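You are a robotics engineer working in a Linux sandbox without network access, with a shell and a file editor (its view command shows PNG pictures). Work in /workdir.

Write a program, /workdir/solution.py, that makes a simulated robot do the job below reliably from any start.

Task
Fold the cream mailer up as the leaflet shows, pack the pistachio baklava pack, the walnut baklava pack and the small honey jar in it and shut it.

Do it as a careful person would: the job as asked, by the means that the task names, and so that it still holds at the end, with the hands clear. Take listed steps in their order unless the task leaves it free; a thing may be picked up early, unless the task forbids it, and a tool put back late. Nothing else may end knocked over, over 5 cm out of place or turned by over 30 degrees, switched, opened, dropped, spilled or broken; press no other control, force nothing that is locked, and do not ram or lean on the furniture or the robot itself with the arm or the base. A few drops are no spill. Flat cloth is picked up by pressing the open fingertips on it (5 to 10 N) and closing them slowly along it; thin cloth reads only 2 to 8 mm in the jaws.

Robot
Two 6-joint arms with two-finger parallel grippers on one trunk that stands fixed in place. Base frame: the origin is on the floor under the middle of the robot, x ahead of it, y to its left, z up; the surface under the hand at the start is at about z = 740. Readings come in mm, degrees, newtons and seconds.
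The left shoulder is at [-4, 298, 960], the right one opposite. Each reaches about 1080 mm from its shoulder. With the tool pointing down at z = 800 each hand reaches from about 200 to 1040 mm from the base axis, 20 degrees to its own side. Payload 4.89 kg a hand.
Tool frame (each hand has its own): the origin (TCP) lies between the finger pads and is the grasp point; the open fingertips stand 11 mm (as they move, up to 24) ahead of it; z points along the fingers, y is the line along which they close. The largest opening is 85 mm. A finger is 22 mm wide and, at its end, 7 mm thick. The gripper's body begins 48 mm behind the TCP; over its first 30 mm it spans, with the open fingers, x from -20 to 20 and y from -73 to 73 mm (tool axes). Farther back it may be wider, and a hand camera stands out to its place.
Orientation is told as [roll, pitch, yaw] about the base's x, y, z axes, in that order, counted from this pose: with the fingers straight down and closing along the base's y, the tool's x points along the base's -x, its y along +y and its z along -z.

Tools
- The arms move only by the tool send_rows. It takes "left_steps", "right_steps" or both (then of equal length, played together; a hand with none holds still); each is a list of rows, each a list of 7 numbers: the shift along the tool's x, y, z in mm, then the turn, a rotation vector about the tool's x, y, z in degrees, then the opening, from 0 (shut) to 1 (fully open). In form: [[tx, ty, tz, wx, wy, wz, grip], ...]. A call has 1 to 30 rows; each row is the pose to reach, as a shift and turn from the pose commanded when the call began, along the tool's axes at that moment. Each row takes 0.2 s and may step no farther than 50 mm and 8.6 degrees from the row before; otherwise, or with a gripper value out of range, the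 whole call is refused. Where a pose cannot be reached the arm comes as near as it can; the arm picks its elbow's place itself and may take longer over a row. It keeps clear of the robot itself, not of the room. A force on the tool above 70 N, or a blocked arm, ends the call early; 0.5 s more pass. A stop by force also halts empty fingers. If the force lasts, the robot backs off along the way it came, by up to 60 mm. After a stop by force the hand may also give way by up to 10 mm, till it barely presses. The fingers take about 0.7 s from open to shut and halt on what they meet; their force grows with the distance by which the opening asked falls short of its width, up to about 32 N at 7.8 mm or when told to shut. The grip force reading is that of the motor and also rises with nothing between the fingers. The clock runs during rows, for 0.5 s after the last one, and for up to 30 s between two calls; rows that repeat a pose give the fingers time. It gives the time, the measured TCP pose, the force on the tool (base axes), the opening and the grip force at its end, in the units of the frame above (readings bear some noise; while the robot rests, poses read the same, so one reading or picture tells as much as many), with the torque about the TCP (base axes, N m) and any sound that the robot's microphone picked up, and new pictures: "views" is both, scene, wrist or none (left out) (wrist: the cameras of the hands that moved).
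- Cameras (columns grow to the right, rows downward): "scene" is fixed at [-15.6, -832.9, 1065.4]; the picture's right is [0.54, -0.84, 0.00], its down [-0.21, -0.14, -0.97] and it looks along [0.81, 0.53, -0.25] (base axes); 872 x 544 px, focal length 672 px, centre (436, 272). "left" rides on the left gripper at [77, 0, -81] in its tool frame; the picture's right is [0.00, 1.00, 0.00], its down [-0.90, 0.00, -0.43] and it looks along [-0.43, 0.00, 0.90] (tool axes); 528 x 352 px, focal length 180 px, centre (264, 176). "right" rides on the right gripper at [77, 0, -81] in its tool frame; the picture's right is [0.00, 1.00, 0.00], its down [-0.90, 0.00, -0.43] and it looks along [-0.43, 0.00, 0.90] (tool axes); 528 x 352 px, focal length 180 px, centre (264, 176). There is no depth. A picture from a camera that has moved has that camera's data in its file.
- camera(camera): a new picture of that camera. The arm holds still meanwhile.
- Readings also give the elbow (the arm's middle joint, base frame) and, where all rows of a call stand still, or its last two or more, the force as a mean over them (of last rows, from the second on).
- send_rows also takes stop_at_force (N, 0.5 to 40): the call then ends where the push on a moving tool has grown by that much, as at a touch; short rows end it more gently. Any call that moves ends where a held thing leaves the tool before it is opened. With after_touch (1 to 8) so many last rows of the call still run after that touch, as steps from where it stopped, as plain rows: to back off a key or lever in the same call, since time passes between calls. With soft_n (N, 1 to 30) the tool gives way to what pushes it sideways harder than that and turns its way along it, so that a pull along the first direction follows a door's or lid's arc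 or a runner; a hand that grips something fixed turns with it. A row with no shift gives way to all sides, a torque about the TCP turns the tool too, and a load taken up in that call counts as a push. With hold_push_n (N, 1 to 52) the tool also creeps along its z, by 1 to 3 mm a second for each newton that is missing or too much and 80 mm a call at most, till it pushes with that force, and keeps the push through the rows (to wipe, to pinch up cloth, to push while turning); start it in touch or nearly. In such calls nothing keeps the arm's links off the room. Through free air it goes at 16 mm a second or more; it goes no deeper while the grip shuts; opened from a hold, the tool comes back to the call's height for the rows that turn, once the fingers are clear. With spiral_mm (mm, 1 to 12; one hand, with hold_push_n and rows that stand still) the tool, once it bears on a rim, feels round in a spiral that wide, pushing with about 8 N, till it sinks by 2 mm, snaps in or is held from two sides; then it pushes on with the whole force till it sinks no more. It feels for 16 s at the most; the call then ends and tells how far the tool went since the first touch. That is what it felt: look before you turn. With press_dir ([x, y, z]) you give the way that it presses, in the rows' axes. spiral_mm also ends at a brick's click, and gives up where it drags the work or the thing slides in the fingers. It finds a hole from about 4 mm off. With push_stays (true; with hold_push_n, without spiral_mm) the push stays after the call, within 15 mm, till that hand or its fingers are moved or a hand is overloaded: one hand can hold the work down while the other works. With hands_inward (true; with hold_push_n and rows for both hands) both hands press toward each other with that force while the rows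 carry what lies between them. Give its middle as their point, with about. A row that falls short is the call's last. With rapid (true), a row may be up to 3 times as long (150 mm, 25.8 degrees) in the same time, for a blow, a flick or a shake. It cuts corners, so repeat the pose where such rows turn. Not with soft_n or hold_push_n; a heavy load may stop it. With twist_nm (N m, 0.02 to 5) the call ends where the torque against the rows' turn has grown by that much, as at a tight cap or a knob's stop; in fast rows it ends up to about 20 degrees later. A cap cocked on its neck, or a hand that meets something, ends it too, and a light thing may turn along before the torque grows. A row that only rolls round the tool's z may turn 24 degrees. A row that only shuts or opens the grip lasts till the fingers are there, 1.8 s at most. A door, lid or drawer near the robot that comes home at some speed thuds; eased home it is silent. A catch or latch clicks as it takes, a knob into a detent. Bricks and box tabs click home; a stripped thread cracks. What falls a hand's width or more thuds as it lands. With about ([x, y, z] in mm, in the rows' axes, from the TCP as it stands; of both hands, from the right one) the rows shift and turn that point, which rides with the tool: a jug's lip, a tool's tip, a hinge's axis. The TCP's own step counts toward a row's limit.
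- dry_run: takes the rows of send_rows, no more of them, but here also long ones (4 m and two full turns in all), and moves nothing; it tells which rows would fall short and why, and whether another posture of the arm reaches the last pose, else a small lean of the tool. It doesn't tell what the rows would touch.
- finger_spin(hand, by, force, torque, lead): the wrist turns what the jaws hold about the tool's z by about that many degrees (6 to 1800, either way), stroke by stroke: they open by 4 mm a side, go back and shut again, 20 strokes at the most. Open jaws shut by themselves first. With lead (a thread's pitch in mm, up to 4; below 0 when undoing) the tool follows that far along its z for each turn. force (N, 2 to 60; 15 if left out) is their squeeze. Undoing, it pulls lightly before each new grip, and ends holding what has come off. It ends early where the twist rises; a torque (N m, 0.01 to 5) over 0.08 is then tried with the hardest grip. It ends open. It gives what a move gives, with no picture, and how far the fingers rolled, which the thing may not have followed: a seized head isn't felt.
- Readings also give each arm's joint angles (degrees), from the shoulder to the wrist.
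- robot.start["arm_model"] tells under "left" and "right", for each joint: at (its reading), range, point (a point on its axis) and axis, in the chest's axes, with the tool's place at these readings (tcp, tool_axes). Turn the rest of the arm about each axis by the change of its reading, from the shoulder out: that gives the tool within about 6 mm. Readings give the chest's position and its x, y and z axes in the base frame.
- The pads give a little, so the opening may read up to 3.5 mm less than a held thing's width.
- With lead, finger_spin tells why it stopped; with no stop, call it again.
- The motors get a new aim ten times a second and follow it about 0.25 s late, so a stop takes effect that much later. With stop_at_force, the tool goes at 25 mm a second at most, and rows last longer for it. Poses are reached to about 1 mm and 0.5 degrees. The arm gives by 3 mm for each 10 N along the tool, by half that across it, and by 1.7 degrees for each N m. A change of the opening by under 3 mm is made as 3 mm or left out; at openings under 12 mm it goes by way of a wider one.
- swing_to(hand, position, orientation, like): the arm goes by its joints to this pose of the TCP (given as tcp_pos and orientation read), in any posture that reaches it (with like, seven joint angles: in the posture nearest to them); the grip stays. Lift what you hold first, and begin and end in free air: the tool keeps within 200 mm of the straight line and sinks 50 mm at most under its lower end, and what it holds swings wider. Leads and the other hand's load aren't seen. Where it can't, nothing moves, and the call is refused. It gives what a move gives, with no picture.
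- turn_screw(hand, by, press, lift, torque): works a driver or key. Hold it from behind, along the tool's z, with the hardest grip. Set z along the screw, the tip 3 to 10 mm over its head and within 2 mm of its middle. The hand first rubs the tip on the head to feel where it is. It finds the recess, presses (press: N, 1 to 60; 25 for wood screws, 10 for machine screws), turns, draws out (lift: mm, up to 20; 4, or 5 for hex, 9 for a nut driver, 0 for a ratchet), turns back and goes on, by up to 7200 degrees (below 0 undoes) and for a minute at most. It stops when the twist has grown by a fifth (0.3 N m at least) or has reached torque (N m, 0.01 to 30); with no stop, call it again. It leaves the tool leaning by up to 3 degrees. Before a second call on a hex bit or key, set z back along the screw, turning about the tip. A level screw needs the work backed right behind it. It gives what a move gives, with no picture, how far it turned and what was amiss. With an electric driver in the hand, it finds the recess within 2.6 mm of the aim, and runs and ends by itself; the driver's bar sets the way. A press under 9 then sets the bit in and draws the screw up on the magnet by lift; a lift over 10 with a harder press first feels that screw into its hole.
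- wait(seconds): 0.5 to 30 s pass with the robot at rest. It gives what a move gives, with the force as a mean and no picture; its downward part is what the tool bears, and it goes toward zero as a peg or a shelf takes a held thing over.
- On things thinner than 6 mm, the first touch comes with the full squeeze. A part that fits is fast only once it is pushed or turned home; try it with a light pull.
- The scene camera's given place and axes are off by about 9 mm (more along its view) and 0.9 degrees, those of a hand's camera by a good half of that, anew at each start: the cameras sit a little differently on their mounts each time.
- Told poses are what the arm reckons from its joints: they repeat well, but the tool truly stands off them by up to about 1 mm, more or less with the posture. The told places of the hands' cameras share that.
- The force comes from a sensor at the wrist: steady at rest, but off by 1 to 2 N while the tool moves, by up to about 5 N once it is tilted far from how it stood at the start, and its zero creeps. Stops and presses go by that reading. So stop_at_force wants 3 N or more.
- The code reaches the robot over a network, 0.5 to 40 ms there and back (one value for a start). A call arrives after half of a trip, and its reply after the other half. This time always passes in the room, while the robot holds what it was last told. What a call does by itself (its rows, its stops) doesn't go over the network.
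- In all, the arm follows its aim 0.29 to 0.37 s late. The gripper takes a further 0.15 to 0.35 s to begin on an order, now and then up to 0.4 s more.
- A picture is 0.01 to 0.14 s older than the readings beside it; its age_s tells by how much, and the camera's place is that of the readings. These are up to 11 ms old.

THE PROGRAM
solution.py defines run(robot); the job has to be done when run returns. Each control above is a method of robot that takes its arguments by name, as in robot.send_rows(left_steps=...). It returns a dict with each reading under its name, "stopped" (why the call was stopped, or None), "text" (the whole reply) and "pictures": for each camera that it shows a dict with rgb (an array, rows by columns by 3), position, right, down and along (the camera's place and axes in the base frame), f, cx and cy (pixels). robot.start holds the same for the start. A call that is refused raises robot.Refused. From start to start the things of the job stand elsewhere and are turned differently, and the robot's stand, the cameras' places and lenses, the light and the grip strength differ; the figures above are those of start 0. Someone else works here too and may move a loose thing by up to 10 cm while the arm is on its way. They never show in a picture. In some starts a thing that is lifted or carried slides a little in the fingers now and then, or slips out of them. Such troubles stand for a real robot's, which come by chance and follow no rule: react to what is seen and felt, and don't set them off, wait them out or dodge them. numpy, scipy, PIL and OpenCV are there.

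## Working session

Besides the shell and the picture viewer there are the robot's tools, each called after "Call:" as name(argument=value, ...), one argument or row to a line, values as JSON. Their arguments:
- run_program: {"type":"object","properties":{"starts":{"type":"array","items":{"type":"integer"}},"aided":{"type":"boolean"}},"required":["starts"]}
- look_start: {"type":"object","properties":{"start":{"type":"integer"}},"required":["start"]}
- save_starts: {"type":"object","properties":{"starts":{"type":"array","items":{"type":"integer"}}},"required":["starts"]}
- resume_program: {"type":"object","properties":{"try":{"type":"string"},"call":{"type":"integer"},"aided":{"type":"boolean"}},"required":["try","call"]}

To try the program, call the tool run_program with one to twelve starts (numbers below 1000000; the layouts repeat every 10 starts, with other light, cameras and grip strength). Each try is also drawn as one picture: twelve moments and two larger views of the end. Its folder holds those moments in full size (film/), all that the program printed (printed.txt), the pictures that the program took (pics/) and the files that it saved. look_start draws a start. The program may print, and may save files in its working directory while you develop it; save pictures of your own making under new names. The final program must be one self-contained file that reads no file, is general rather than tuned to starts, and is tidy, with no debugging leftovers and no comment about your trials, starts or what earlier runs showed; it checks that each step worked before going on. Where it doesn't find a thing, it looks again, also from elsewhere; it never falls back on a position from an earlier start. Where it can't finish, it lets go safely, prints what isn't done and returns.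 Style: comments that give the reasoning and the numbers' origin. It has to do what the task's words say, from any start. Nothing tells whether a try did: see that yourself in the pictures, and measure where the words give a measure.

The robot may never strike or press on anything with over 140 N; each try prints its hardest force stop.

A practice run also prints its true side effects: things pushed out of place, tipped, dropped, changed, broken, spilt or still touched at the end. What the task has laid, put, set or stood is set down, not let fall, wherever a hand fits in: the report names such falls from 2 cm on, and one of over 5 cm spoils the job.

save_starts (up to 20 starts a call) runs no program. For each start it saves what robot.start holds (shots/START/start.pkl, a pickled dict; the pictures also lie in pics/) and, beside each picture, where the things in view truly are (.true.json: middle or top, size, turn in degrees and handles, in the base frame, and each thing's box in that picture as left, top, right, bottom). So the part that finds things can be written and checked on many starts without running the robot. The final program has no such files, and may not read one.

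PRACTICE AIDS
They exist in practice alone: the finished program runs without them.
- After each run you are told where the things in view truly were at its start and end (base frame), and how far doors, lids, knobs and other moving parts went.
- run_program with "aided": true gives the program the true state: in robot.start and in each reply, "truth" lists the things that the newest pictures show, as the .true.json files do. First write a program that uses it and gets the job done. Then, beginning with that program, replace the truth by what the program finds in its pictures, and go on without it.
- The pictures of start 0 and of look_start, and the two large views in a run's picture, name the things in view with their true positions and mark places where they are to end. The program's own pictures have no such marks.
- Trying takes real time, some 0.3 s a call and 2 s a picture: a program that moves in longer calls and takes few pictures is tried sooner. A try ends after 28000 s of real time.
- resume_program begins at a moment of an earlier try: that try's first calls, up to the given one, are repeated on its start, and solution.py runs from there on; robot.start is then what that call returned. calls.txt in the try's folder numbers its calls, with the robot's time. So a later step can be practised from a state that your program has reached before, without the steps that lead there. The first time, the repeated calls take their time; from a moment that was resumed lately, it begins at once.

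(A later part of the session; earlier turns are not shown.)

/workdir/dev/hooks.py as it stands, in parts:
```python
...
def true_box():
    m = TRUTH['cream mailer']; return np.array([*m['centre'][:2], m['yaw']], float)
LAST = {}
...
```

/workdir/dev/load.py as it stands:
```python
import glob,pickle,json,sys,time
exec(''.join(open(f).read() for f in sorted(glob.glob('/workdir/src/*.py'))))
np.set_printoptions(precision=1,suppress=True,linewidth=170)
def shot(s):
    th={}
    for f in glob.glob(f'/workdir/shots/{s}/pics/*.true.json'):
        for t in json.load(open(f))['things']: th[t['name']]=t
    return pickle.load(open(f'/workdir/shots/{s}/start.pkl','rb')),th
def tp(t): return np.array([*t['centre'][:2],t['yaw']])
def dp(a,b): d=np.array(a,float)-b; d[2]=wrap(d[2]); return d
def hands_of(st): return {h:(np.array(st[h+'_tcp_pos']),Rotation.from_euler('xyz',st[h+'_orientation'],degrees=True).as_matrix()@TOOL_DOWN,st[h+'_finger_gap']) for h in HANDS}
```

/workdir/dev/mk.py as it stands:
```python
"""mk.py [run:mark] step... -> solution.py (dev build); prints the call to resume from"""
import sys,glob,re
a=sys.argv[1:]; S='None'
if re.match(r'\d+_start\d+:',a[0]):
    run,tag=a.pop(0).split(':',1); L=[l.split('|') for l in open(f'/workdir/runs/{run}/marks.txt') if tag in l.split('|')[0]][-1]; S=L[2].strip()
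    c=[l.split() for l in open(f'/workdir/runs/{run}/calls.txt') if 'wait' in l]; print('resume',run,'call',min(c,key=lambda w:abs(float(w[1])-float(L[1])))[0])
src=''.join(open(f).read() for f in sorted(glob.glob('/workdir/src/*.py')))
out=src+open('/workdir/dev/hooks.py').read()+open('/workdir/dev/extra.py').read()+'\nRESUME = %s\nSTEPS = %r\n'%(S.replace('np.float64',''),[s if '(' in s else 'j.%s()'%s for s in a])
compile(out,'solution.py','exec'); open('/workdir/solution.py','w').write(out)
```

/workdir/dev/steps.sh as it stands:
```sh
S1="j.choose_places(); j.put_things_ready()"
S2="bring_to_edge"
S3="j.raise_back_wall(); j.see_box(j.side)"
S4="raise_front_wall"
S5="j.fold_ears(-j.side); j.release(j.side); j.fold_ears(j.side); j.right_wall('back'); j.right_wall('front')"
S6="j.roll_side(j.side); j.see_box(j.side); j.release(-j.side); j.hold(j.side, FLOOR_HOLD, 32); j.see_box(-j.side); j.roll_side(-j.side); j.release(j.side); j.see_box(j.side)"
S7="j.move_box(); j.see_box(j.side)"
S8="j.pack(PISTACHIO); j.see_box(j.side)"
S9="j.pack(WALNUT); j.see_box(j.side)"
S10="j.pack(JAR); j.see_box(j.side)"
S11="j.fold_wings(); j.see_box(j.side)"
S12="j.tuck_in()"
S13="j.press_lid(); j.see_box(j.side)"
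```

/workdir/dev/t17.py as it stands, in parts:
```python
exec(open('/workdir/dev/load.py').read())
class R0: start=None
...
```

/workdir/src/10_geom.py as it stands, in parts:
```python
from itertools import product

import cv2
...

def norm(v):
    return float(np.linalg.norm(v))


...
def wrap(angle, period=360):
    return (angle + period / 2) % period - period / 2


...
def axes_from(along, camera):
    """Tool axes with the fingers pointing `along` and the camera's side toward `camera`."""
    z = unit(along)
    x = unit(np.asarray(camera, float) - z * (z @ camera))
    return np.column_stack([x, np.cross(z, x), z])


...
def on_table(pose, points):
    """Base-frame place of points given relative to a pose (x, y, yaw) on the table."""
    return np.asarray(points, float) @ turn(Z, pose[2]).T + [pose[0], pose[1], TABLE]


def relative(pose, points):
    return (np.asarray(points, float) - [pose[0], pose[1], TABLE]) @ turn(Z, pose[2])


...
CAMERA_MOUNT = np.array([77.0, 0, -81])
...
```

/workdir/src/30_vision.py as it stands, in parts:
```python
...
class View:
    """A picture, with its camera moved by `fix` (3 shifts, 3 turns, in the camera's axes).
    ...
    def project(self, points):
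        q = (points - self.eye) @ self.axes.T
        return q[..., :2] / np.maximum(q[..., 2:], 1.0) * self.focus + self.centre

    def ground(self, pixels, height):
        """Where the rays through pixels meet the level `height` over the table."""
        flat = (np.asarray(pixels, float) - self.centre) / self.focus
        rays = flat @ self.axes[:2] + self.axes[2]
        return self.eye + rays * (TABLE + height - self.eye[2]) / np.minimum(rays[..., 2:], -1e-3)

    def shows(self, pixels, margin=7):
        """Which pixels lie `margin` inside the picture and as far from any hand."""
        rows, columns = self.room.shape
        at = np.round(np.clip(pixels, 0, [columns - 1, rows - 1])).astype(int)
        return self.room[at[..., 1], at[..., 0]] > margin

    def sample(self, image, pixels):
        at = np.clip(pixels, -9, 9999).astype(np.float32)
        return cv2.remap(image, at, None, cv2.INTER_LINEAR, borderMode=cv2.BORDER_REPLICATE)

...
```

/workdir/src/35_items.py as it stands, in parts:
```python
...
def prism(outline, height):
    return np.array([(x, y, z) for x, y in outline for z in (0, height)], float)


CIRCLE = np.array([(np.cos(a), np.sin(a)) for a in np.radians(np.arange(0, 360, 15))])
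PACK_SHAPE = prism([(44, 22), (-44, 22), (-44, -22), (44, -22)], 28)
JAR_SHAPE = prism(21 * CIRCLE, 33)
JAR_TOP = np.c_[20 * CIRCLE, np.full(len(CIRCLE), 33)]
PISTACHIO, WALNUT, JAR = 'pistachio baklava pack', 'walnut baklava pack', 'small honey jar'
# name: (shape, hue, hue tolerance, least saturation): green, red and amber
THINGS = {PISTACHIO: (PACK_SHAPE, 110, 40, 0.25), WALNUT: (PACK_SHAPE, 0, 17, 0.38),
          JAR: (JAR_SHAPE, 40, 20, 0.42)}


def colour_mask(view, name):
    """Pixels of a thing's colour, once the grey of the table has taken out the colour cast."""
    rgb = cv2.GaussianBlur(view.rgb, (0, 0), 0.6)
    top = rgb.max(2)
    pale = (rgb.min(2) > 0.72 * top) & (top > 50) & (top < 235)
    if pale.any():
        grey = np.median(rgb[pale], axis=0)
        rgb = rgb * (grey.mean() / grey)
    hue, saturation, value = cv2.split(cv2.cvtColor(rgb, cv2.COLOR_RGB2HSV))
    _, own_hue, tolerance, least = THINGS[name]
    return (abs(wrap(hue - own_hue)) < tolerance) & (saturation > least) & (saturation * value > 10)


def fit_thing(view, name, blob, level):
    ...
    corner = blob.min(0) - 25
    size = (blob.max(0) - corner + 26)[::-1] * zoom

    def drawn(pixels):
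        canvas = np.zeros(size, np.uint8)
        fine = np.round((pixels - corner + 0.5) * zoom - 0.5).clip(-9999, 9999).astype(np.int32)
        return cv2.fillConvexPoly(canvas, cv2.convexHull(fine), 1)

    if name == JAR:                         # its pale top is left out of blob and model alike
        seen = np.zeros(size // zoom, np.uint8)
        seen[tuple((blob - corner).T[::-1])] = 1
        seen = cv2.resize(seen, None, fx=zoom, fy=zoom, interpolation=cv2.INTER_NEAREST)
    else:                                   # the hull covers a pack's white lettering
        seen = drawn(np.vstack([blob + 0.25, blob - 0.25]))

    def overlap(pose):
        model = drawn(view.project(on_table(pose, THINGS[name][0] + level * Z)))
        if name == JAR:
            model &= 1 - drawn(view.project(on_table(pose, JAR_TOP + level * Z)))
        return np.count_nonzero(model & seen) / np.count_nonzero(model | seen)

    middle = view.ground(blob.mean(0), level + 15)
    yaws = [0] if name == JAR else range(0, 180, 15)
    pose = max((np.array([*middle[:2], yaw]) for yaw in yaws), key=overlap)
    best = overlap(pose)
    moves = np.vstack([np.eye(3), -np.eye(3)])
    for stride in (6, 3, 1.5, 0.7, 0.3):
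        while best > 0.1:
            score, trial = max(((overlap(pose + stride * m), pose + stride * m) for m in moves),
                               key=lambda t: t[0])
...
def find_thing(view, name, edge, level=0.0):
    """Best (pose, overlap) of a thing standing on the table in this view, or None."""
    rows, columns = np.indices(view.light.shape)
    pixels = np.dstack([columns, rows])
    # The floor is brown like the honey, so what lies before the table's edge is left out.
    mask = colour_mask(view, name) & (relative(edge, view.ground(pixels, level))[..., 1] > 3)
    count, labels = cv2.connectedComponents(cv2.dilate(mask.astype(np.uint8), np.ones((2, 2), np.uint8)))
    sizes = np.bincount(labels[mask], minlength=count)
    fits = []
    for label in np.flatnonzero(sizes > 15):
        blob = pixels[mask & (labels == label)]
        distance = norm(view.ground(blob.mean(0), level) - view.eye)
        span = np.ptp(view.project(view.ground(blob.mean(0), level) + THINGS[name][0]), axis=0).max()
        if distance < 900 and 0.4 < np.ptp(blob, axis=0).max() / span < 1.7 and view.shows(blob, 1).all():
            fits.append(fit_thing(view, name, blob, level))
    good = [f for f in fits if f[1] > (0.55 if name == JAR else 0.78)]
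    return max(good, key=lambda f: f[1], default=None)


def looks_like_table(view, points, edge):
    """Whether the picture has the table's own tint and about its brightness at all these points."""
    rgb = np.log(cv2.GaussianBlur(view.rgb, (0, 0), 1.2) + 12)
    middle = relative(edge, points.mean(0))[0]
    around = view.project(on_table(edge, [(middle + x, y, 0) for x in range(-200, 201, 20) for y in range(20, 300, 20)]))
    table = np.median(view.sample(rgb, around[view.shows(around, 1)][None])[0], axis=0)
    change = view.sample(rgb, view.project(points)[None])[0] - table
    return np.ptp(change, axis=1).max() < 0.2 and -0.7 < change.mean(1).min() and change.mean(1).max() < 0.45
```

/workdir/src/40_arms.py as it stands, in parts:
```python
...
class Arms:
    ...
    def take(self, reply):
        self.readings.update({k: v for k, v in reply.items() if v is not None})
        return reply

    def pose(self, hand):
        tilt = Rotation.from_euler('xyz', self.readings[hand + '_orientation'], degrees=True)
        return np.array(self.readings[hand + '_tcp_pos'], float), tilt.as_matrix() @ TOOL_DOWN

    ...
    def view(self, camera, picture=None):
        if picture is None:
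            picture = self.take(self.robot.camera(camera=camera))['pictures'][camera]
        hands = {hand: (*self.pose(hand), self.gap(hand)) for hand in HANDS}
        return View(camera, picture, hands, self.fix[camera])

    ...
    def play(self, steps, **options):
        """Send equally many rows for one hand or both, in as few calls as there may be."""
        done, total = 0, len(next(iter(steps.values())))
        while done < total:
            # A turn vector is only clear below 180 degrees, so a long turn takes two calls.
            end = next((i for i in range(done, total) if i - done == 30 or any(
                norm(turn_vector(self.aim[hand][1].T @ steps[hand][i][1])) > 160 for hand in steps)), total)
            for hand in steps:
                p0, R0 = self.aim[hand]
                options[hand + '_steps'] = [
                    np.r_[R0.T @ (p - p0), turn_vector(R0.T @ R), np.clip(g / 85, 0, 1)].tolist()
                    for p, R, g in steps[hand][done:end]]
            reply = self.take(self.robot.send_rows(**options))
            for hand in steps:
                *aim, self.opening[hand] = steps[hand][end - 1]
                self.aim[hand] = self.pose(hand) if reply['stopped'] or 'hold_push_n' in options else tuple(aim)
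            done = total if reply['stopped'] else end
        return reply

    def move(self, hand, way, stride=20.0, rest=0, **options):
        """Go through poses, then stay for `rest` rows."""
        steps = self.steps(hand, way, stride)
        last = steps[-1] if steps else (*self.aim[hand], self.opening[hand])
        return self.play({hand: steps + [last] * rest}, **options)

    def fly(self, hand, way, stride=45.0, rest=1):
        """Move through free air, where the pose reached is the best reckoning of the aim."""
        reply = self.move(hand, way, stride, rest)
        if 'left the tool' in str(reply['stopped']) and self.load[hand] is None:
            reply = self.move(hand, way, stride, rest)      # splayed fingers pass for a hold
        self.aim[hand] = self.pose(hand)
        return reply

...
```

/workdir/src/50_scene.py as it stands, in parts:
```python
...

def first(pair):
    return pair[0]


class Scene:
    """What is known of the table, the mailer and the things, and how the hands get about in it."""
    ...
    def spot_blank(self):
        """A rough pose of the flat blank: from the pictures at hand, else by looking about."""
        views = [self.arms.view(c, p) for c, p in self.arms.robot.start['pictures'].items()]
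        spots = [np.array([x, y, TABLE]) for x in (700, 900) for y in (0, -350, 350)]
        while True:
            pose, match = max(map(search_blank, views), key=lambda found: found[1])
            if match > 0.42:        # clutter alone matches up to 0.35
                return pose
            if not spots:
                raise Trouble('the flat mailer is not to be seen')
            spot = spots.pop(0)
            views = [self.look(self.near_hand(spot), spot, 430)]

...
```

View /workdir/view/a.png

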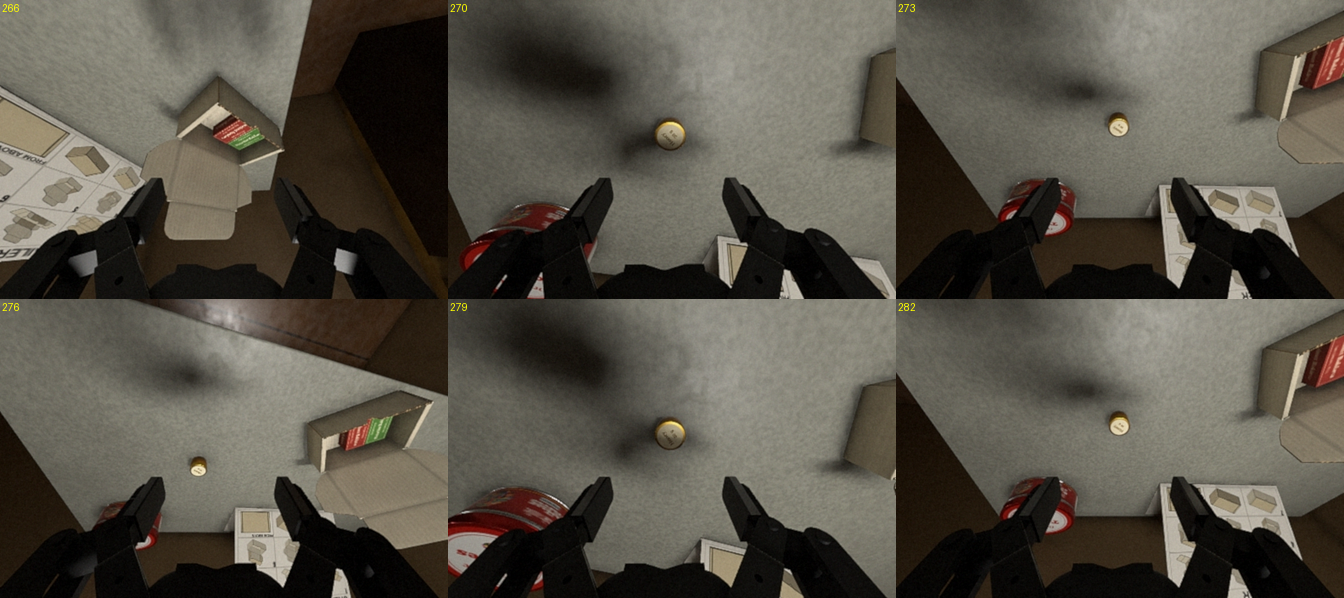

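```bash
cd /workdir && cat runs/034_start8/pics/270_right.json | head -c 600; echo; cat >> dev/load.py <<'EOF'
from PIL import Image
def run_state(run): return eval(open(f'/workdir/runs/{run}/marks.txt').readlines()[-1].split('|')[2])
def run_view(f,fix=None,gap=85):
    d=json.load(open(f.replace('.png','.json'))); cam=f.split('_')[-1][:-4]
    d=d.get('camera',d) if not 'position' in d else d
    pic={k:np.array(d[k],float) for k in ('position','right','down','along')}; pic.update({k:d[k] for k in ('f','cx','cy')}); pic['rgb']=np.array(Image.open(f).convert('RGB'))
    hands={}
    if cam!='scene':
        a=np.radians(25.6); x=-np.cos(a)*pic['down']-np.sin(a)*pic['along']; R=axes_from(-np.sin(a)*pic['down']+np.cos(a)*pic['along'],x); hands[cam]=(pic['position']-R@CAMERA_MOUNT,R,gap)
    return View(cam,pic,hands,np.zeros(6) if fix is None else np.array(fix[cam]))
EOF
python3 - <<'EOF'
s=open('src/35_items.py').read()
s=s.replace('''JAR_TOP = np.c_[20 * CIRCLE, np.full(len(CIRCLE), 33)]
''','')
s=s.replace('''# name: (shape, hue, hue tolerance, least saturation): green, red and amber
THINGS = {PISTACHIO: (PACK_SHAPE, 110, 40, 0.25), WALNUT: (PACK_SHAPE, 0, 17, 0.38),
          JAR: (JAR_SHAPE, 40, 20, 0.42)}


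def colour_mask(view, name):
    """Pixels of a thing's colour, once the grey of the table has taken out the colour cast."""''','''# name: (shape, hue, hue tolerance, least saturation, that of its core): green, red and amber.
# The jar's label is as pale as the card, so it counts only together with the honey.
THINGS = {PISTACHIO: (PACK_SHAPE, 110, 40, 0.25, 0.25), WALNUT: (PACK_SHAPE, 0, 17, 0.38, 0.38),
          JAR: (JAR_SHAPE, 42, 22, 0.2, 0.45)}


def colour_masks(view, name):
    """Pixels of a thing's colour, and of its core's, once the grey table has taken out the colour cast."""''')
s=s.replace('''    _, own_hue, tolerance, least = THINGS[name]
    return (abs(wrap(hue - own_hue)) < tolerance) & (saturation > least) & (saturation * value > 10)''','''    _, own_hue, tolerance, *least = THINGS[name]
    return [(abs(wrap(hue - own_hue)) < tolerance) & (saturation > k) & (saturation * value > 10) for k in least]''')
a=s.index("    if name == JAR:                         # its pale"); b=s.index("    middle = view.ground(blob.mean(0), level + 15)")
s=s[:a]+'''    seen = drawn(np.vstack([blob + 0.25, blob - 0.25]))     # the hull covers the lettering too

    def overlap(pose):
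        model = drawn(view.project(on_table(pose, THINGS[name][0] + level * Z)))
        return np.count_nonzero(model & seen) / np.count_nonzero(model | seen)

'''+s[b:]
s=s.replace('''    mask = colour_mask(view, name) & (relative(edge, view.ground(pixels, level))[..., 1] > 3)
''','''    mask, core = colour_masks(view, name)
    mask &= relative(edge, view.ground(pixels, level))[..., 1] > 3
''')
s=s.replace("    for label in np.flatnonzero(sizes > 15):","    for label in np.flatnonzero((sizes > 15) & (np.bincount(labels[mask & core], minlength=count) > 0.15 * sizes)):")
s=s.replace("(0.55 if name == JAR else 0.78)","0.78")
open('src/35_items.py','w').write(s)
EOF
cat > dev/t18.py <<'EOF'
exec(open('/workdir/dev/load.py').read())
S=run_state('034_start8'); edge=np.array(S['edge'])
F=sorted(glob.glob('runs/034_start8/pics/*[tf]t.png'))
for f in F[:10]+F[-20:-14]:
    v=run_view(f,S['fix']); r=find_thing(v,JAR,edge); print(f[-13:],r and (r[0][:2]-[618,-639],round(r[1],2),round(norm(v.eye-[618,-639,756]))))
for s in range(20):
    st,th=shot(s); p=tp(th[JAR]); edge=np.array([585,-277,-135.]) if tp(th['cream mailer'])[1]<0 else np.array([660,270,-90.]); line=''
    for c,pic in st['pictures'].items():
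        v=View(c,pic,hands_of(st)); r=find_thing(v,JAR,edge); vis=v.shows(v.project(on_table(p,JAR_SHAPE)),1).all()
        if r or vis: line+=' %s %s'%(c,r and (r[0][:2]-p[:2],round(r[1],2)))+' d%d'%norm(v.eye[:2]-p[:2])
    print(s,line.replace('array','').replace('np.float64',''))
EOF
python3 dev/t18.py 2>&1 | sed 's/np.float64//; s/array//'
```

```text
{"position": [554.6, -604.8, 963.5], "right": [0.5073, 0.8618, 0.0032], "down": [0.7774, -0.4592, 0.4299], "along": [0.3719, -0.2156, -0.9029], "f": 180.0, "cx": 264.0, "cy": 176.0, "age_s": 0.045}
/000_left.png None
/004_left.png None
/006_left.png (([1.3, 0.2]), (0.85), 538)
/009_left.png None
/107_left.png None
/118_left.png None
/126_left.png None
/133_left.png None
/140_left.png None
/194_left.png None
0  scene (([-24.3,  -1.4]), (0.82)) d547 right None d95
1  scene (([-16. ,   5.6]), (0.87)) d573 right None d128
2  scene (([-4.6,  0.8]), (0.87)) d679 right None d482 left None d863
3  scene None d898 right None d58
4  scene None d949 right None d182
5  scene (([-30.9,  -5.9]), (0.87)) d609 right None d176
6  scene (([ 1.5, 18.2]), (0.93)) d567 right None d321
7  scene (([22.4, 13. ]), (0.89)) d547 right None d259 left None d672
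8  scene (([3.6, 4.4]), (0.91)) d542 right None d320
9  scene None d973 right None d258
10  scene (([-8.9, -1.8]), (0.87)) d557 right (([-1.9, -2.4]), (0.83)) d115
11  scene (([-16.6,  -7.7]), (0.86)) d565 right None d108
12  scene (([-19.7, -17.5]), (0.89)) d771 right (([4.6, 5.2]), (0.79)) d481
13  scene (([-9.3, -0.3]), (0.86)) d556 right (([0.2, 2.7]), (0.87)) d160
14  scene (([16.1, 18.8]), (0.93)) d587 right (([-1. ,  4.1]), (0.93)) d83
15  scene (([ 4.2, 11.6]), (0.92)) d583 right (([2.3, 7.2]), (0.89)) d206
16  scene (([12.2, 14.9]), (0.94)) d575 right None d403 left None d727
17  scene (([-11.1,  -6.8]), (0.83)) d561 right None d268 left None d617
18  scene (([-12.5,   6.9]), (0.87)) d638
19  scene (([-6.4, 18.4]), (0.87)) d554 right None d254
```

```bash
cd /workdir && cat > dev/t19.py <<'EOF'
exec(open('/workdir/dev/load.py').read())
S=run_state('034_start8'); tiles=[]
cases=[(run_view(f'runs/034_start8/pics/{n}_right.png',S['fix']),np.array([618,-639,0.])) for n in (270,273,276,279)]
for s in (0,1,3,4,5,6,7,8,9,11,16,19):
    st,th=shot(s); cases.append((View('right',st['pictures']['right'],hands_of(st)),tp(th[JAR])))
for v,p in cases:
    c=v.project(on_table(p,[0,0,16])).round().astype(int); m,k=colour_masks(v,JAR)
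    pad=lambda a:np.pad(a,((30,30),(30,30),(0,0)))[c[1]+4:c[1]+56,c[0]+4:c[0]+56]
    t=np.vstack([pad(v.rgb.astype(np.uint8)),pad((np.dstack([m,k,k])*255).astype(np.uint8))]); tiles.append(cv2.resize(t,None,fx=3,fy=3,interpolation=cv2.INTER_NEAREST))
Image.fromarray(np.vstack([np.hstack(tiles[:8]),np.hstack(tiles[8:])])).save('view/a.png')
EOF
python3 dev/t19.py
```

```text
(no output)
```

View /workdir/view/a.png

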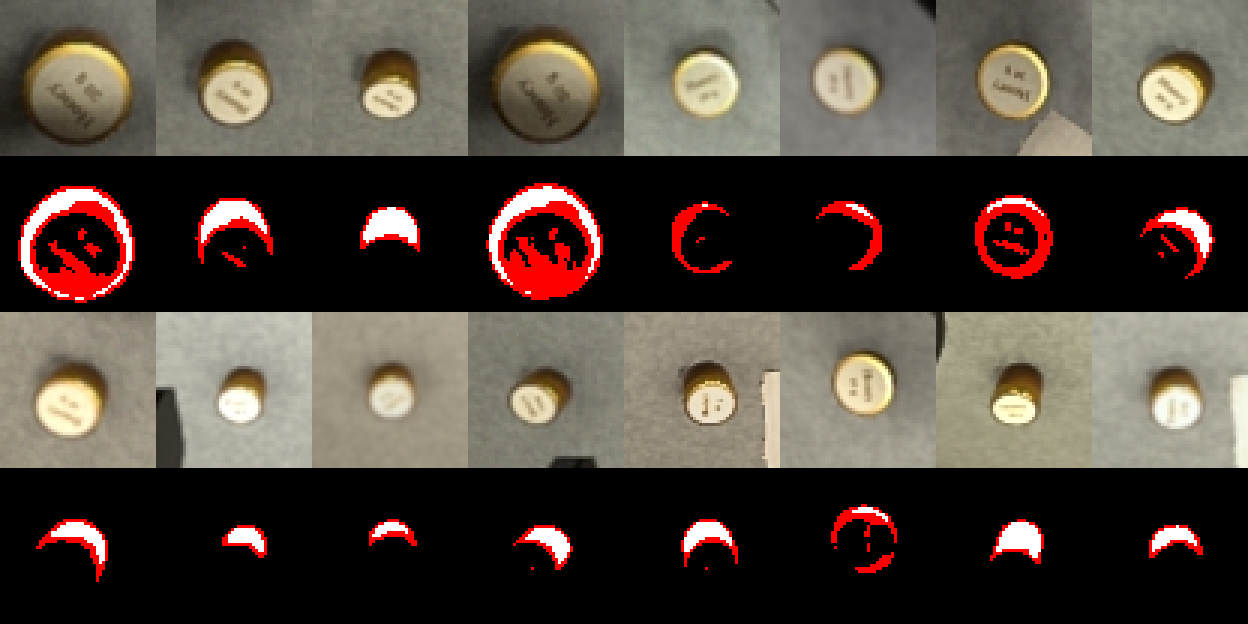

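```bash
cd /workdir && python3 - <<'EOF'
s=open('src/35_items.py').read()
a=s.index("# name: (shape, hue"); b=s.index("def looks_like_table")
s=s[:a]+'''# name: (shape, hue, hue tolerance, least saturation): green, red and amber
THINGS = {PISTACHIO: (PACK_SHAPE, 110, 40, 0.25), WALNUT: (PACK_SHAPE, 0, 17, 0.38),
          JAR: (JAR_SHAPE, 42, 22, 0.42)}


def colour_mask(view, name, least):
    """Pixels of a thing's colour, once the grey of the table has taken out the colour cast."""
    rgb = cv2.GaussianBlur(view.rgb, (0, 0), 0.6)
    top = rgb.max(2)
    pale = (rgb.min(2) > 0.72 * top) & (top > 50) & (top < 235)
    if pale.any():
        grey = np.median(rgb[pale], axis=0)
        rgb = rgb * (grey.mean() / grey)
    hue, saturation, value = cv2.split(cv2.cvtColor(rgb, cv2.COLOR_RGB2HSV))
    return (abs(wrap(hue - THINGS[name][1])) < THINGS[name][2]) & (saturation > least) & (saturation * value > 8)


def climb(score, x, strides):
    """Pattern search: the best x near the given one, and its score."""
    best = score(x)
    moves = np.vstack([np.eye(len(x)), -np.eye(len(x))])
    for stride in strides:
        for _ in range(12):
            higher, trial = max(((score(x + stride * m), x + stride * m) for m in moves), key=first)
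            if higher <= best:
                break
            best, x = higher, trial
    return x, best


def fit_thing(view, name, blob, level):
    """Pose at which a thing standing at `level` best matches a blob of its colour, and the match."""
    zoom = 4                                # drawn finer than the pixels, for a smooth overlap
    corner = blob.min(0) - 40
    size = (blob.max(0) - corner + 41)[::-1]
    middle = view.ground(blob.mean(0), level + 15)[:2]

    def drawn(pixels):
        fine = np.round((pixels - corner + 0.5) * zoom - 0.5).clip(-9999, 9999).astype(np.int32)
        return cv2.fillConvexPoly(np.zeros(size * zoom, np.uint8), cv2.convexHull(fine), 1)

    def outline(pose, shape):
        return drawn(view.project(on_table(pose, shape + level * Z)))

    if name != JAR:
        seen = drawn(np.vstack([blob + 0.25, blob - 0.25]))     # the hull covers the lettering too

        def overlap(pose):
            model = outline(pose, PACK_SHAPE)
            return np.count_nonzero(model & seen) / np.count_nonzero(model | seen)

        return climb(overlap, max((np.r_[middle, yaw] for yaw in range(0, 180, 15)), key=overlap), (6, 3, 1.5, 0.7, 0.3))

    # The jar's label is white: the jar is what is amber or brighter than the table round it.
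    around = view.project(on_table([*middle, 0], np.c_[42 * CIRCLE, np.full(len(CIRCLE), level + 15)]))
    table = np.median(view.sample(view.light, around[None]))
    window = np.stack(np.meshgrid(*(np.arange(n * zoom) for n in size[::-1])), -1) / zoom + corner - 0.375
    seen = view.sample((colour_mask(view, JAR, 0.2) | (view.light > 1.22 * table)).astype(np.float32), window)

    def contrast(spot):
        jar, wider = (outline([*spot, 0], shape) for shape in (JAR_SHAPE, prism(27 * CIRCLE, 39) - 3 * Z))
        return cv2.mean(seen, jar)[0] - cv2.mean(seen, wider & (1 - jar))[0]

    spot, match = climb(contrast, middle, (6, 3, 1.5, 0.7))
    return np.r_[spot, 0], match


def find_thing(view, name, edge, level=0.0):
    """Best (pose, match) of a thing standing on the table in this view, or None."""
    rows, columns = np.indices(view.light.shape)
    pixels = np.dstack([columns, rows])
    # The floor is brown like the honey, so what lies before the table's edge is left out.
    mask = colour_mask(view, name, THINGS[name][3]) & (relative(edge, view.ground(pixels, level))[..., 1] > 3)
    count, labels = cv2.connectedComponents(cv2.dilate(mask.astype(np.uint8), np.ones((2, 2), np.uint8)))
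    fits = []
    for label in np.flatnonzero(np.bincount(labels[mask], minlength=count) > 9):
        blob = pixels[mask & (labels == label)]
        spot = view.ground(blob.mean(0), level)
        span = np.ptp(view.project(spot + THINGS[name][0]), axis=0).max()
        if norm(spot - view.eye) < 900 and 0.3 < np.ptp(blob, axis=0).max() / span < 1.7 and view.shows(blob, 1).all():
            fits.append(fit_thing(view, name, blob, level))
    return max((fit for fit in fits if fit[1] > (0.6 if name == JAR else 0.78)), key=lambda fit: fit[1], default=None)


'''+s[b:]
open('src/35_items.py','w').write(s)
s=open('src/50_scene.py').read()
s=s.replace('''def first(pair):
    return pair[0]


''','')
open('src/50_scene.py','w').write(s)
s=open('src/10_geom.py').read()
s=s.replace('''def norm(v):''','''def first(items):
    return items[0]


def norm(v):''')
open('src/10_geom.py','w').write(s)
EOF
sed -i 's/\*\[tf\]t.png/*[hf]t.png/' dev/t18.py; time python3 dev/t18.py 2>&1 | sed 's/np.float64//; s/array//'
```

```text
/000_left.png None
000_right.png (([-0. , -0.8]), 0.81, 517)
/004_left.png None
/006_left.png (([ 1.3, -0.1]), 0.87, 538)
/009_left.png (([ 0.3, -0.5]), 0.84, 528)
013_right.png None
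015_right.png (([ 0.7, -1. ]), 0.86, 475)
018_right.png None
023_right.png None
036_right.png (([ 5.3, -2.7]), 0.91, 289)
246_right.png (([ 1.6, -0.8]), 0.88, 265)
266_right.png None
270_right.png (([ 2. , -1.9]), 0.8, 220)
273_right.png (([ 1.5, -1.1]), 0.83, 316)
276_right.png (([ 2.9, -2.7]), 0.82, 389)
279_right.png (([ 1.3, -1.3]), 0.83, 221)
0  scene (([-25.4,  -2.1]), 0.84) d547 right None d95
1  scene (([-16.8,   5.4]), 0.86) d573 right (([-1.3, -4.8]), 0.85) d128
2  scene (([-3.4,  2. ]), 0.88) d679 right (([ 0. , -3.9]), 0.84) d482 left None d863
3  scene None d898 right (([-0.2, -1. ]), 0.84) d58
4  scene None d949 right (([2.5, 5.4]), 0.83) d182
5  scene (([-30.9,  -6.8]), 0.85) d609 right (([ 3. , -3.9]), 0.78) d176
6  scene (([ 1.1, 17.4]), 0.93) d567 right (([1.1, 7.4]), 0.73) d321 left (([ -3.2, -14.1]), 0.71) d653
7  scene (([22.3, 12.8]), 0.87) d547 right (([-4.5,  1.5]), 0.73) d259 left (([  1.5, -12.2]), 0.83) d672
8  scene (([3.2, 3.8]), 0.9) d542 right (([ 1.4, -4. ]), 0.8) d320
9  scene None d973 right (([-1.5,  3.2]), 0.8) d258
10  scene (([-10.2,  -1.3]), 0.85) d557 right (([-2. , -2.3]), 0.87) d115
11  scene (([-17.1,  -7.9]), 0.86) d565 right (([-7.1,  4.7]), 0.86) d108
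12  scene (([-17.9, -16.6]), 0.89) d771 right (([8.5, 5.6]), 0.83) d481
13  scene None d556 right (([0. , 3.3]), 0.74) d160
14  scene (([12.4, 17.3]), 0.65) d587 right (([-0.7,  3.4]), 0.91) d83
15  scene (([ 3.1, 11.2]), 0.91) d583 right (([3.4, 7. ]), 0.86) d206
16  scene (([12. , 14.5]), 0.93) d575 right (([4.2, 2.9]), 0.8) d403 left (([-16.1,  -5. ]), 0.68) d727
17  scene (([-11.9,  -7.6]), 0.83) d561 right (([15.4, -6.5]), 0.82) d268 left (([ 13.9, -11.6]), 0.84) d617
18  scene (([-12.5,   7.1]), 0.88) d638 right (([0.8, 0.2]), 0.83) d291
19  scene (([-8.1, 12.6]), 0.62) d554 right (([6.8, 4.5]), 0.8) d254
real	0m7.589s
user	0m7.015s
sys	0m0.846s
```

```bash
cd /workdir && python3 - <<'EOF'
s=open('src/40_arms.py').read()
s=s.replace('''            done = total if reply['stopped'] else end
''','''            if 'left the tool' in str(reply['stopped']) and all(self.load[hand] is None for hand in steps):
                # Card that slides out from between the fingers passes for a lost load: go on from there.
                hand = next(iter(steps))
                row = int(re.search(r'row (\\d+)', reply['stopped'] + reply['text'] + 'row 30').group(1))
                end = min(end, done + row)
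                steps = {hand: self.steps(hand, steps[hand][end - 1:end], 12) + steps[hand][end:] for hand in steps}
                done, total = 0, min(map(len, steps.values()))
            else:
                done = total if reply['stopped'] else end
''')
s=s.replace('''        if 'left the tool' in str(reply['stopped']) and self.load[hand] is None:
            reply = self.move(hand, way, stride, rest)      # splayed fingers pass for a hold
''','')
s=s.replace("                hand = next(iter(steps))\n","")
open('src/40_arms.py','w').write(s)
s=open('src/10_geom.py').read()
s=s.replace("from itertools import product\n","import re\nfrom itertools import product\n",1)
open('src/10_geom.py','w').write(s)
EOF
grep -h "left the tool" runs/*/printed.txt | cut -c1-120 | sort | uniq -c | sort -rn | head -5; . dev/steps.sh; python3 dev/mk.py 034_start8:WALNUT "$S10" "$S11"
```

```text
      2    ! stopped in row 3 (right hand): the held thing left the tool; the commanded pose is now the measured one
      1    ! stopped in row 4 (left hand): the held thing left the tool; the commanded pose is now the measured one
      1    ! stopped in row 20 (right hand): the held thing left the tool; the commanded pose is now the measured one
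      1    ! stopped in row 1 (left hand): the held thing left the tool; the commanded pose is now the measured one
resume 034_start8 call 233
```

```bash
cd /workdir && python3 - <<'EOF'
s=open('src/40_arms.py').read()
a=s.index("            for hand in steps:\n                *aim,"); b=s.index("        return reply\n\n    def move(")
s=s[:a]+'''            stopped = reply['stopped']
            if stopped:
                row = re.search(r'stopped in row (\\d+)', reply['text'])
                end = min(end, done + int(row.group(1))) if row else end
            for hand in steps:
                *aim, self.opening[hand] = steps[hand][end - 1]
                self.aim[hand] = self.pose(hand) if stopped or 'hold_push_n' in options else tuple(aim)
            done = total if stopped else end
            if 'left the tool' in str(stopped) and all(self.load[hand] is None for hand in steps):
                # Card that slides out from between the fingers passes for a lost load: go on from there.
                steps = {hand: self.steps(hand, rows[end - 1:end], 12) + rows[end:] for hand, rows in steps.items()}
                done, total = 0, min(map(len, steps.values()))
'''+s[b:]
open('src/40_arms.py','w').write(s)
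EOF
. dev/steps.sh; python3 dev/mk.py 034_start8:WALNUT "$S10" "$S11"
```

```text
resume 034_start8 call 233
```

Call:
resume_program(
  try="034_start8",
  call=233,
  aided=true,
)

```text
start 8: the program ran to its end; ended at 533 s after 39 calls; force stops 0; side effects: none; picture: runs/035_start8/film.png
truly, at the start (base frame, mm): cream mailer middle [699.0, -322.0, 741.0], turned -126.0 degrees; pistachio baklava pack middle [934.0, -87.0, 754.0], turned -95.0 degrees; cream mailer inside top [702.0, -324.0, 743.0], turned -126.0 degrees; walnut baklava pack middle [978.0, -278.0, 754.0], turned -11.0 degrees; small honey jar middle [618.0, -639.0, 756.0], turned -164.0 degrees; cream mailer right front ear middle [562.0, -365.0, 741.0], turned to -0.0 degrees (shut 90.0, open 0.0); cream mailer right inner wall middle [587.0, -477.0, 741.0], turned to 0.0 degrees (shut 90.0, open 0.0); cream mailer right wall top middle [607.0, -450.0, 741.0], turned to 0.0 degrees (shut 90.0, open 0.0); cream mailer right outer wall middle [626.0, -422.0, 741.0], turned to -0.0 degrees (shut 90.0, open 0.0); cream mailer left front ear middle [697.0, -178.0, 741.0], turned to -0.0 degrees (shut 90.0, open 0.0); cream mailer front wall middle [629.0, -271.0, 741.0], turned to 0.0 degrees (shut 90.0, open 0.0); cream mailer right back ear middle [701.0, -465.0, 741.0], turned to 0.0 degrees (shut 90.0, open 0.0); cream mailer left wall top middle [791.0, -194.0, 741.0], turned to 0.0 degrees (shut 90.0, open 0.0); cream mailer left inner wall middle [811.0, -167.0, 741.0], turned to 0.0 degrees (shut 90.0, open 0.0); cream mailer left outer wall middle [772.0, -221.0, 741.0], turned to -0.0 degrees (shut 90.0, open 0.0)
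truly, at the end (base frame, mm): cream mailer middle [660.0, -286.0, 741.0], turned -101.0 degrees; pistachio baklava pack middle [669.0, -239.0, 757.0], turned 170.0 degrees; cream mailer inside top [664.0, -287.0, 743.0], turned -101.0 degrees; walnut baklava pack middle [663.0, -283.0, 757.0], turned -10.0 degrees; small honey jar middle [653.0, -332.0, 759.0], turned -55.0 degrees; cream mailer left lid wing middle [728.0, -193.0, 858.0], turned to 7.6 degrees (shut 90.0, open 0.0); cream mailer right lid wing middle [686.0, -397.0, 858.0], turned to 12.9 degrees (shut 90.0, open 0.0); cream mailer left wall top middle [677.0, -198.0, 802.0], turned to 94.2 degrees (shut 90.0, open 0.0); cream mailer tuck flap middle [707.0, -296.0, 939.0], turned to -0.0 degrees (shut 90.0, open 0.0); cream mailer left outer wall middle [678.0, -194.0, 772.0], turned to 89.6 degrees (shut 90.0, open 0.0); cream mailer left inner wall middle [676.0, -201.0, 772.0], turned to 85.1 degrees (shut 90.0, open 0.0); cream mailer right wall top middle [642.0, -375.0, 802.0], turned to 92.6 degrees (shut 90.0, open 0.0); cream mailer lid middle [711.0, -296.0, 857.0], turned to 1.6 degrees (shut 90.0, open 0.0); cream mailer left front ear middle [646.0, -192.0, 770.0], turned to 89.5 degrees (shut 90.0, open 0.0); cream mailer right outer wall middle [642.0, -378.0, 772.0], turned to 89.6 degrees (shut 90.0, open 0.0); cream mailer right inner wall middle [643.0, -371.0, 772.0], turned to 86.7 degrees (shut 90.0, open 0.0)
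truly, parts that move: cream mailer right front ear turns from 90 (shut) to 0 (open) degrees: -0 at the start, -54.3 to 165.6 on the way, 89.5 at the end; cream mailer right inner wall turns from 90 (shut) to 0 (open) degrees: 0 at the start, -0.2 to 109.2 on the way, 86.7 at the end; cream mailer right wall top turns from 90 (shut) to 0 (open) degrees: 0 at the start, 0 to 98.5 on the way, 92.6 at the end; cream mailer right outer wall turns from 90 (shut) to 0 (open) degrees: -0 at the start, -0 to 90.4 on the way, 89.6 at the end; cream mailer left front ear turns from 90 (shut) to 0 (open) degrees: -0 at the start, -54.3 to 165.7 on the way, 89.5 at the end; cream mailer front wall turns from 90 (shut) to 0 (open) degrees: 0 at the start, 0 to 153.6 on the way, 90.6 at the end; cream mailer right back ear turns from 90 (shut) to 0 (open) degrees: 0 at the start, -35.1 to 160.4 on the way, 89.5 at the end; cream mailer left wall top turns from 90 (shut) to 0 (open) degrees: 0 at the start, -0.1 to 99 on the way, 94.2 at the end
  pick small honey jar right 68.32370982590183 [ 0.  0. -1.]
  seen (array([ 619.8, -639.9,    0. ]), 0.8102883558100091) [-1.5  2.2  0. ]
  gap 41.8 12.7
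   ! stopped in row 7 (right hand): the force on the tool changed by as much as was asked; the commanded pose now lies on the row's line, as far along as the tool got
  down [-0.1 -0.2  0.2] [-0.4  0.7  0.4]
set L -0.2 0.3 -0.1 R -0.7 -0.5 -1.2 | [0. 1. 0.]  tR=93 wR=8 feR=90 oR=90 iR=86 front=91 beR=90 lid=-10 back=89 tL=94
see L 0.0 0.4 -0.3 R -0.0 0.2 -0.8 | [0. 1. 0.]  
wing [-10.9  -8.9] L -0.9 0.0 -1.2 R -0.3 -0.1 -1.3 | [0. 0. 0.]  lid=-8 wL=1 oL=90 iL=85
wing [15.  -0.6] L -1.2 0.1 -1.0 R 0.7 0.6 -1.2 | [  1. -10.   2.]  wR=10 lid=-3 wL=4
wing [40.   7.2] L -1.2 0.3 -1.1 R 0.2 0.6 -1.1 | [  1. -33.   2.]  wR=11
wing [65.  11.2] L -15.3 -0.6 5.2 R 14.5 -0.4 5.1 | [  1. -40.   2.]  wR=24 wL=16
wing [90. 12.] L -11.6 -1.5 9.1 R 7.4 -0.3 3.2 | [  8. -46.  -3.]  wR=16 lid=2 wL=20
wing [94.8 35. ] L -0.8 0.4 -1.4 R -0.1 0.3 -0.9 | [ 13. -69.  -1.]  wR=14 lid=7 back=91 wL=12
wing [94. 50.] L -1.6 0.8 -1.1 R 0.6 0.4 -0.5 | [ 12. -75.  -1.]  wR=17
let go L -1.0 -0.4 -1.2 R -0.5 0.0 -1.6 | [ 13. -77.  -1.]  wR=13 wL=8 feL=90
see L -0.8 -0.2 -1.2 R -0.1 -0.1 -1.0 | [ 13. -77.  -1.]  lid=2
```

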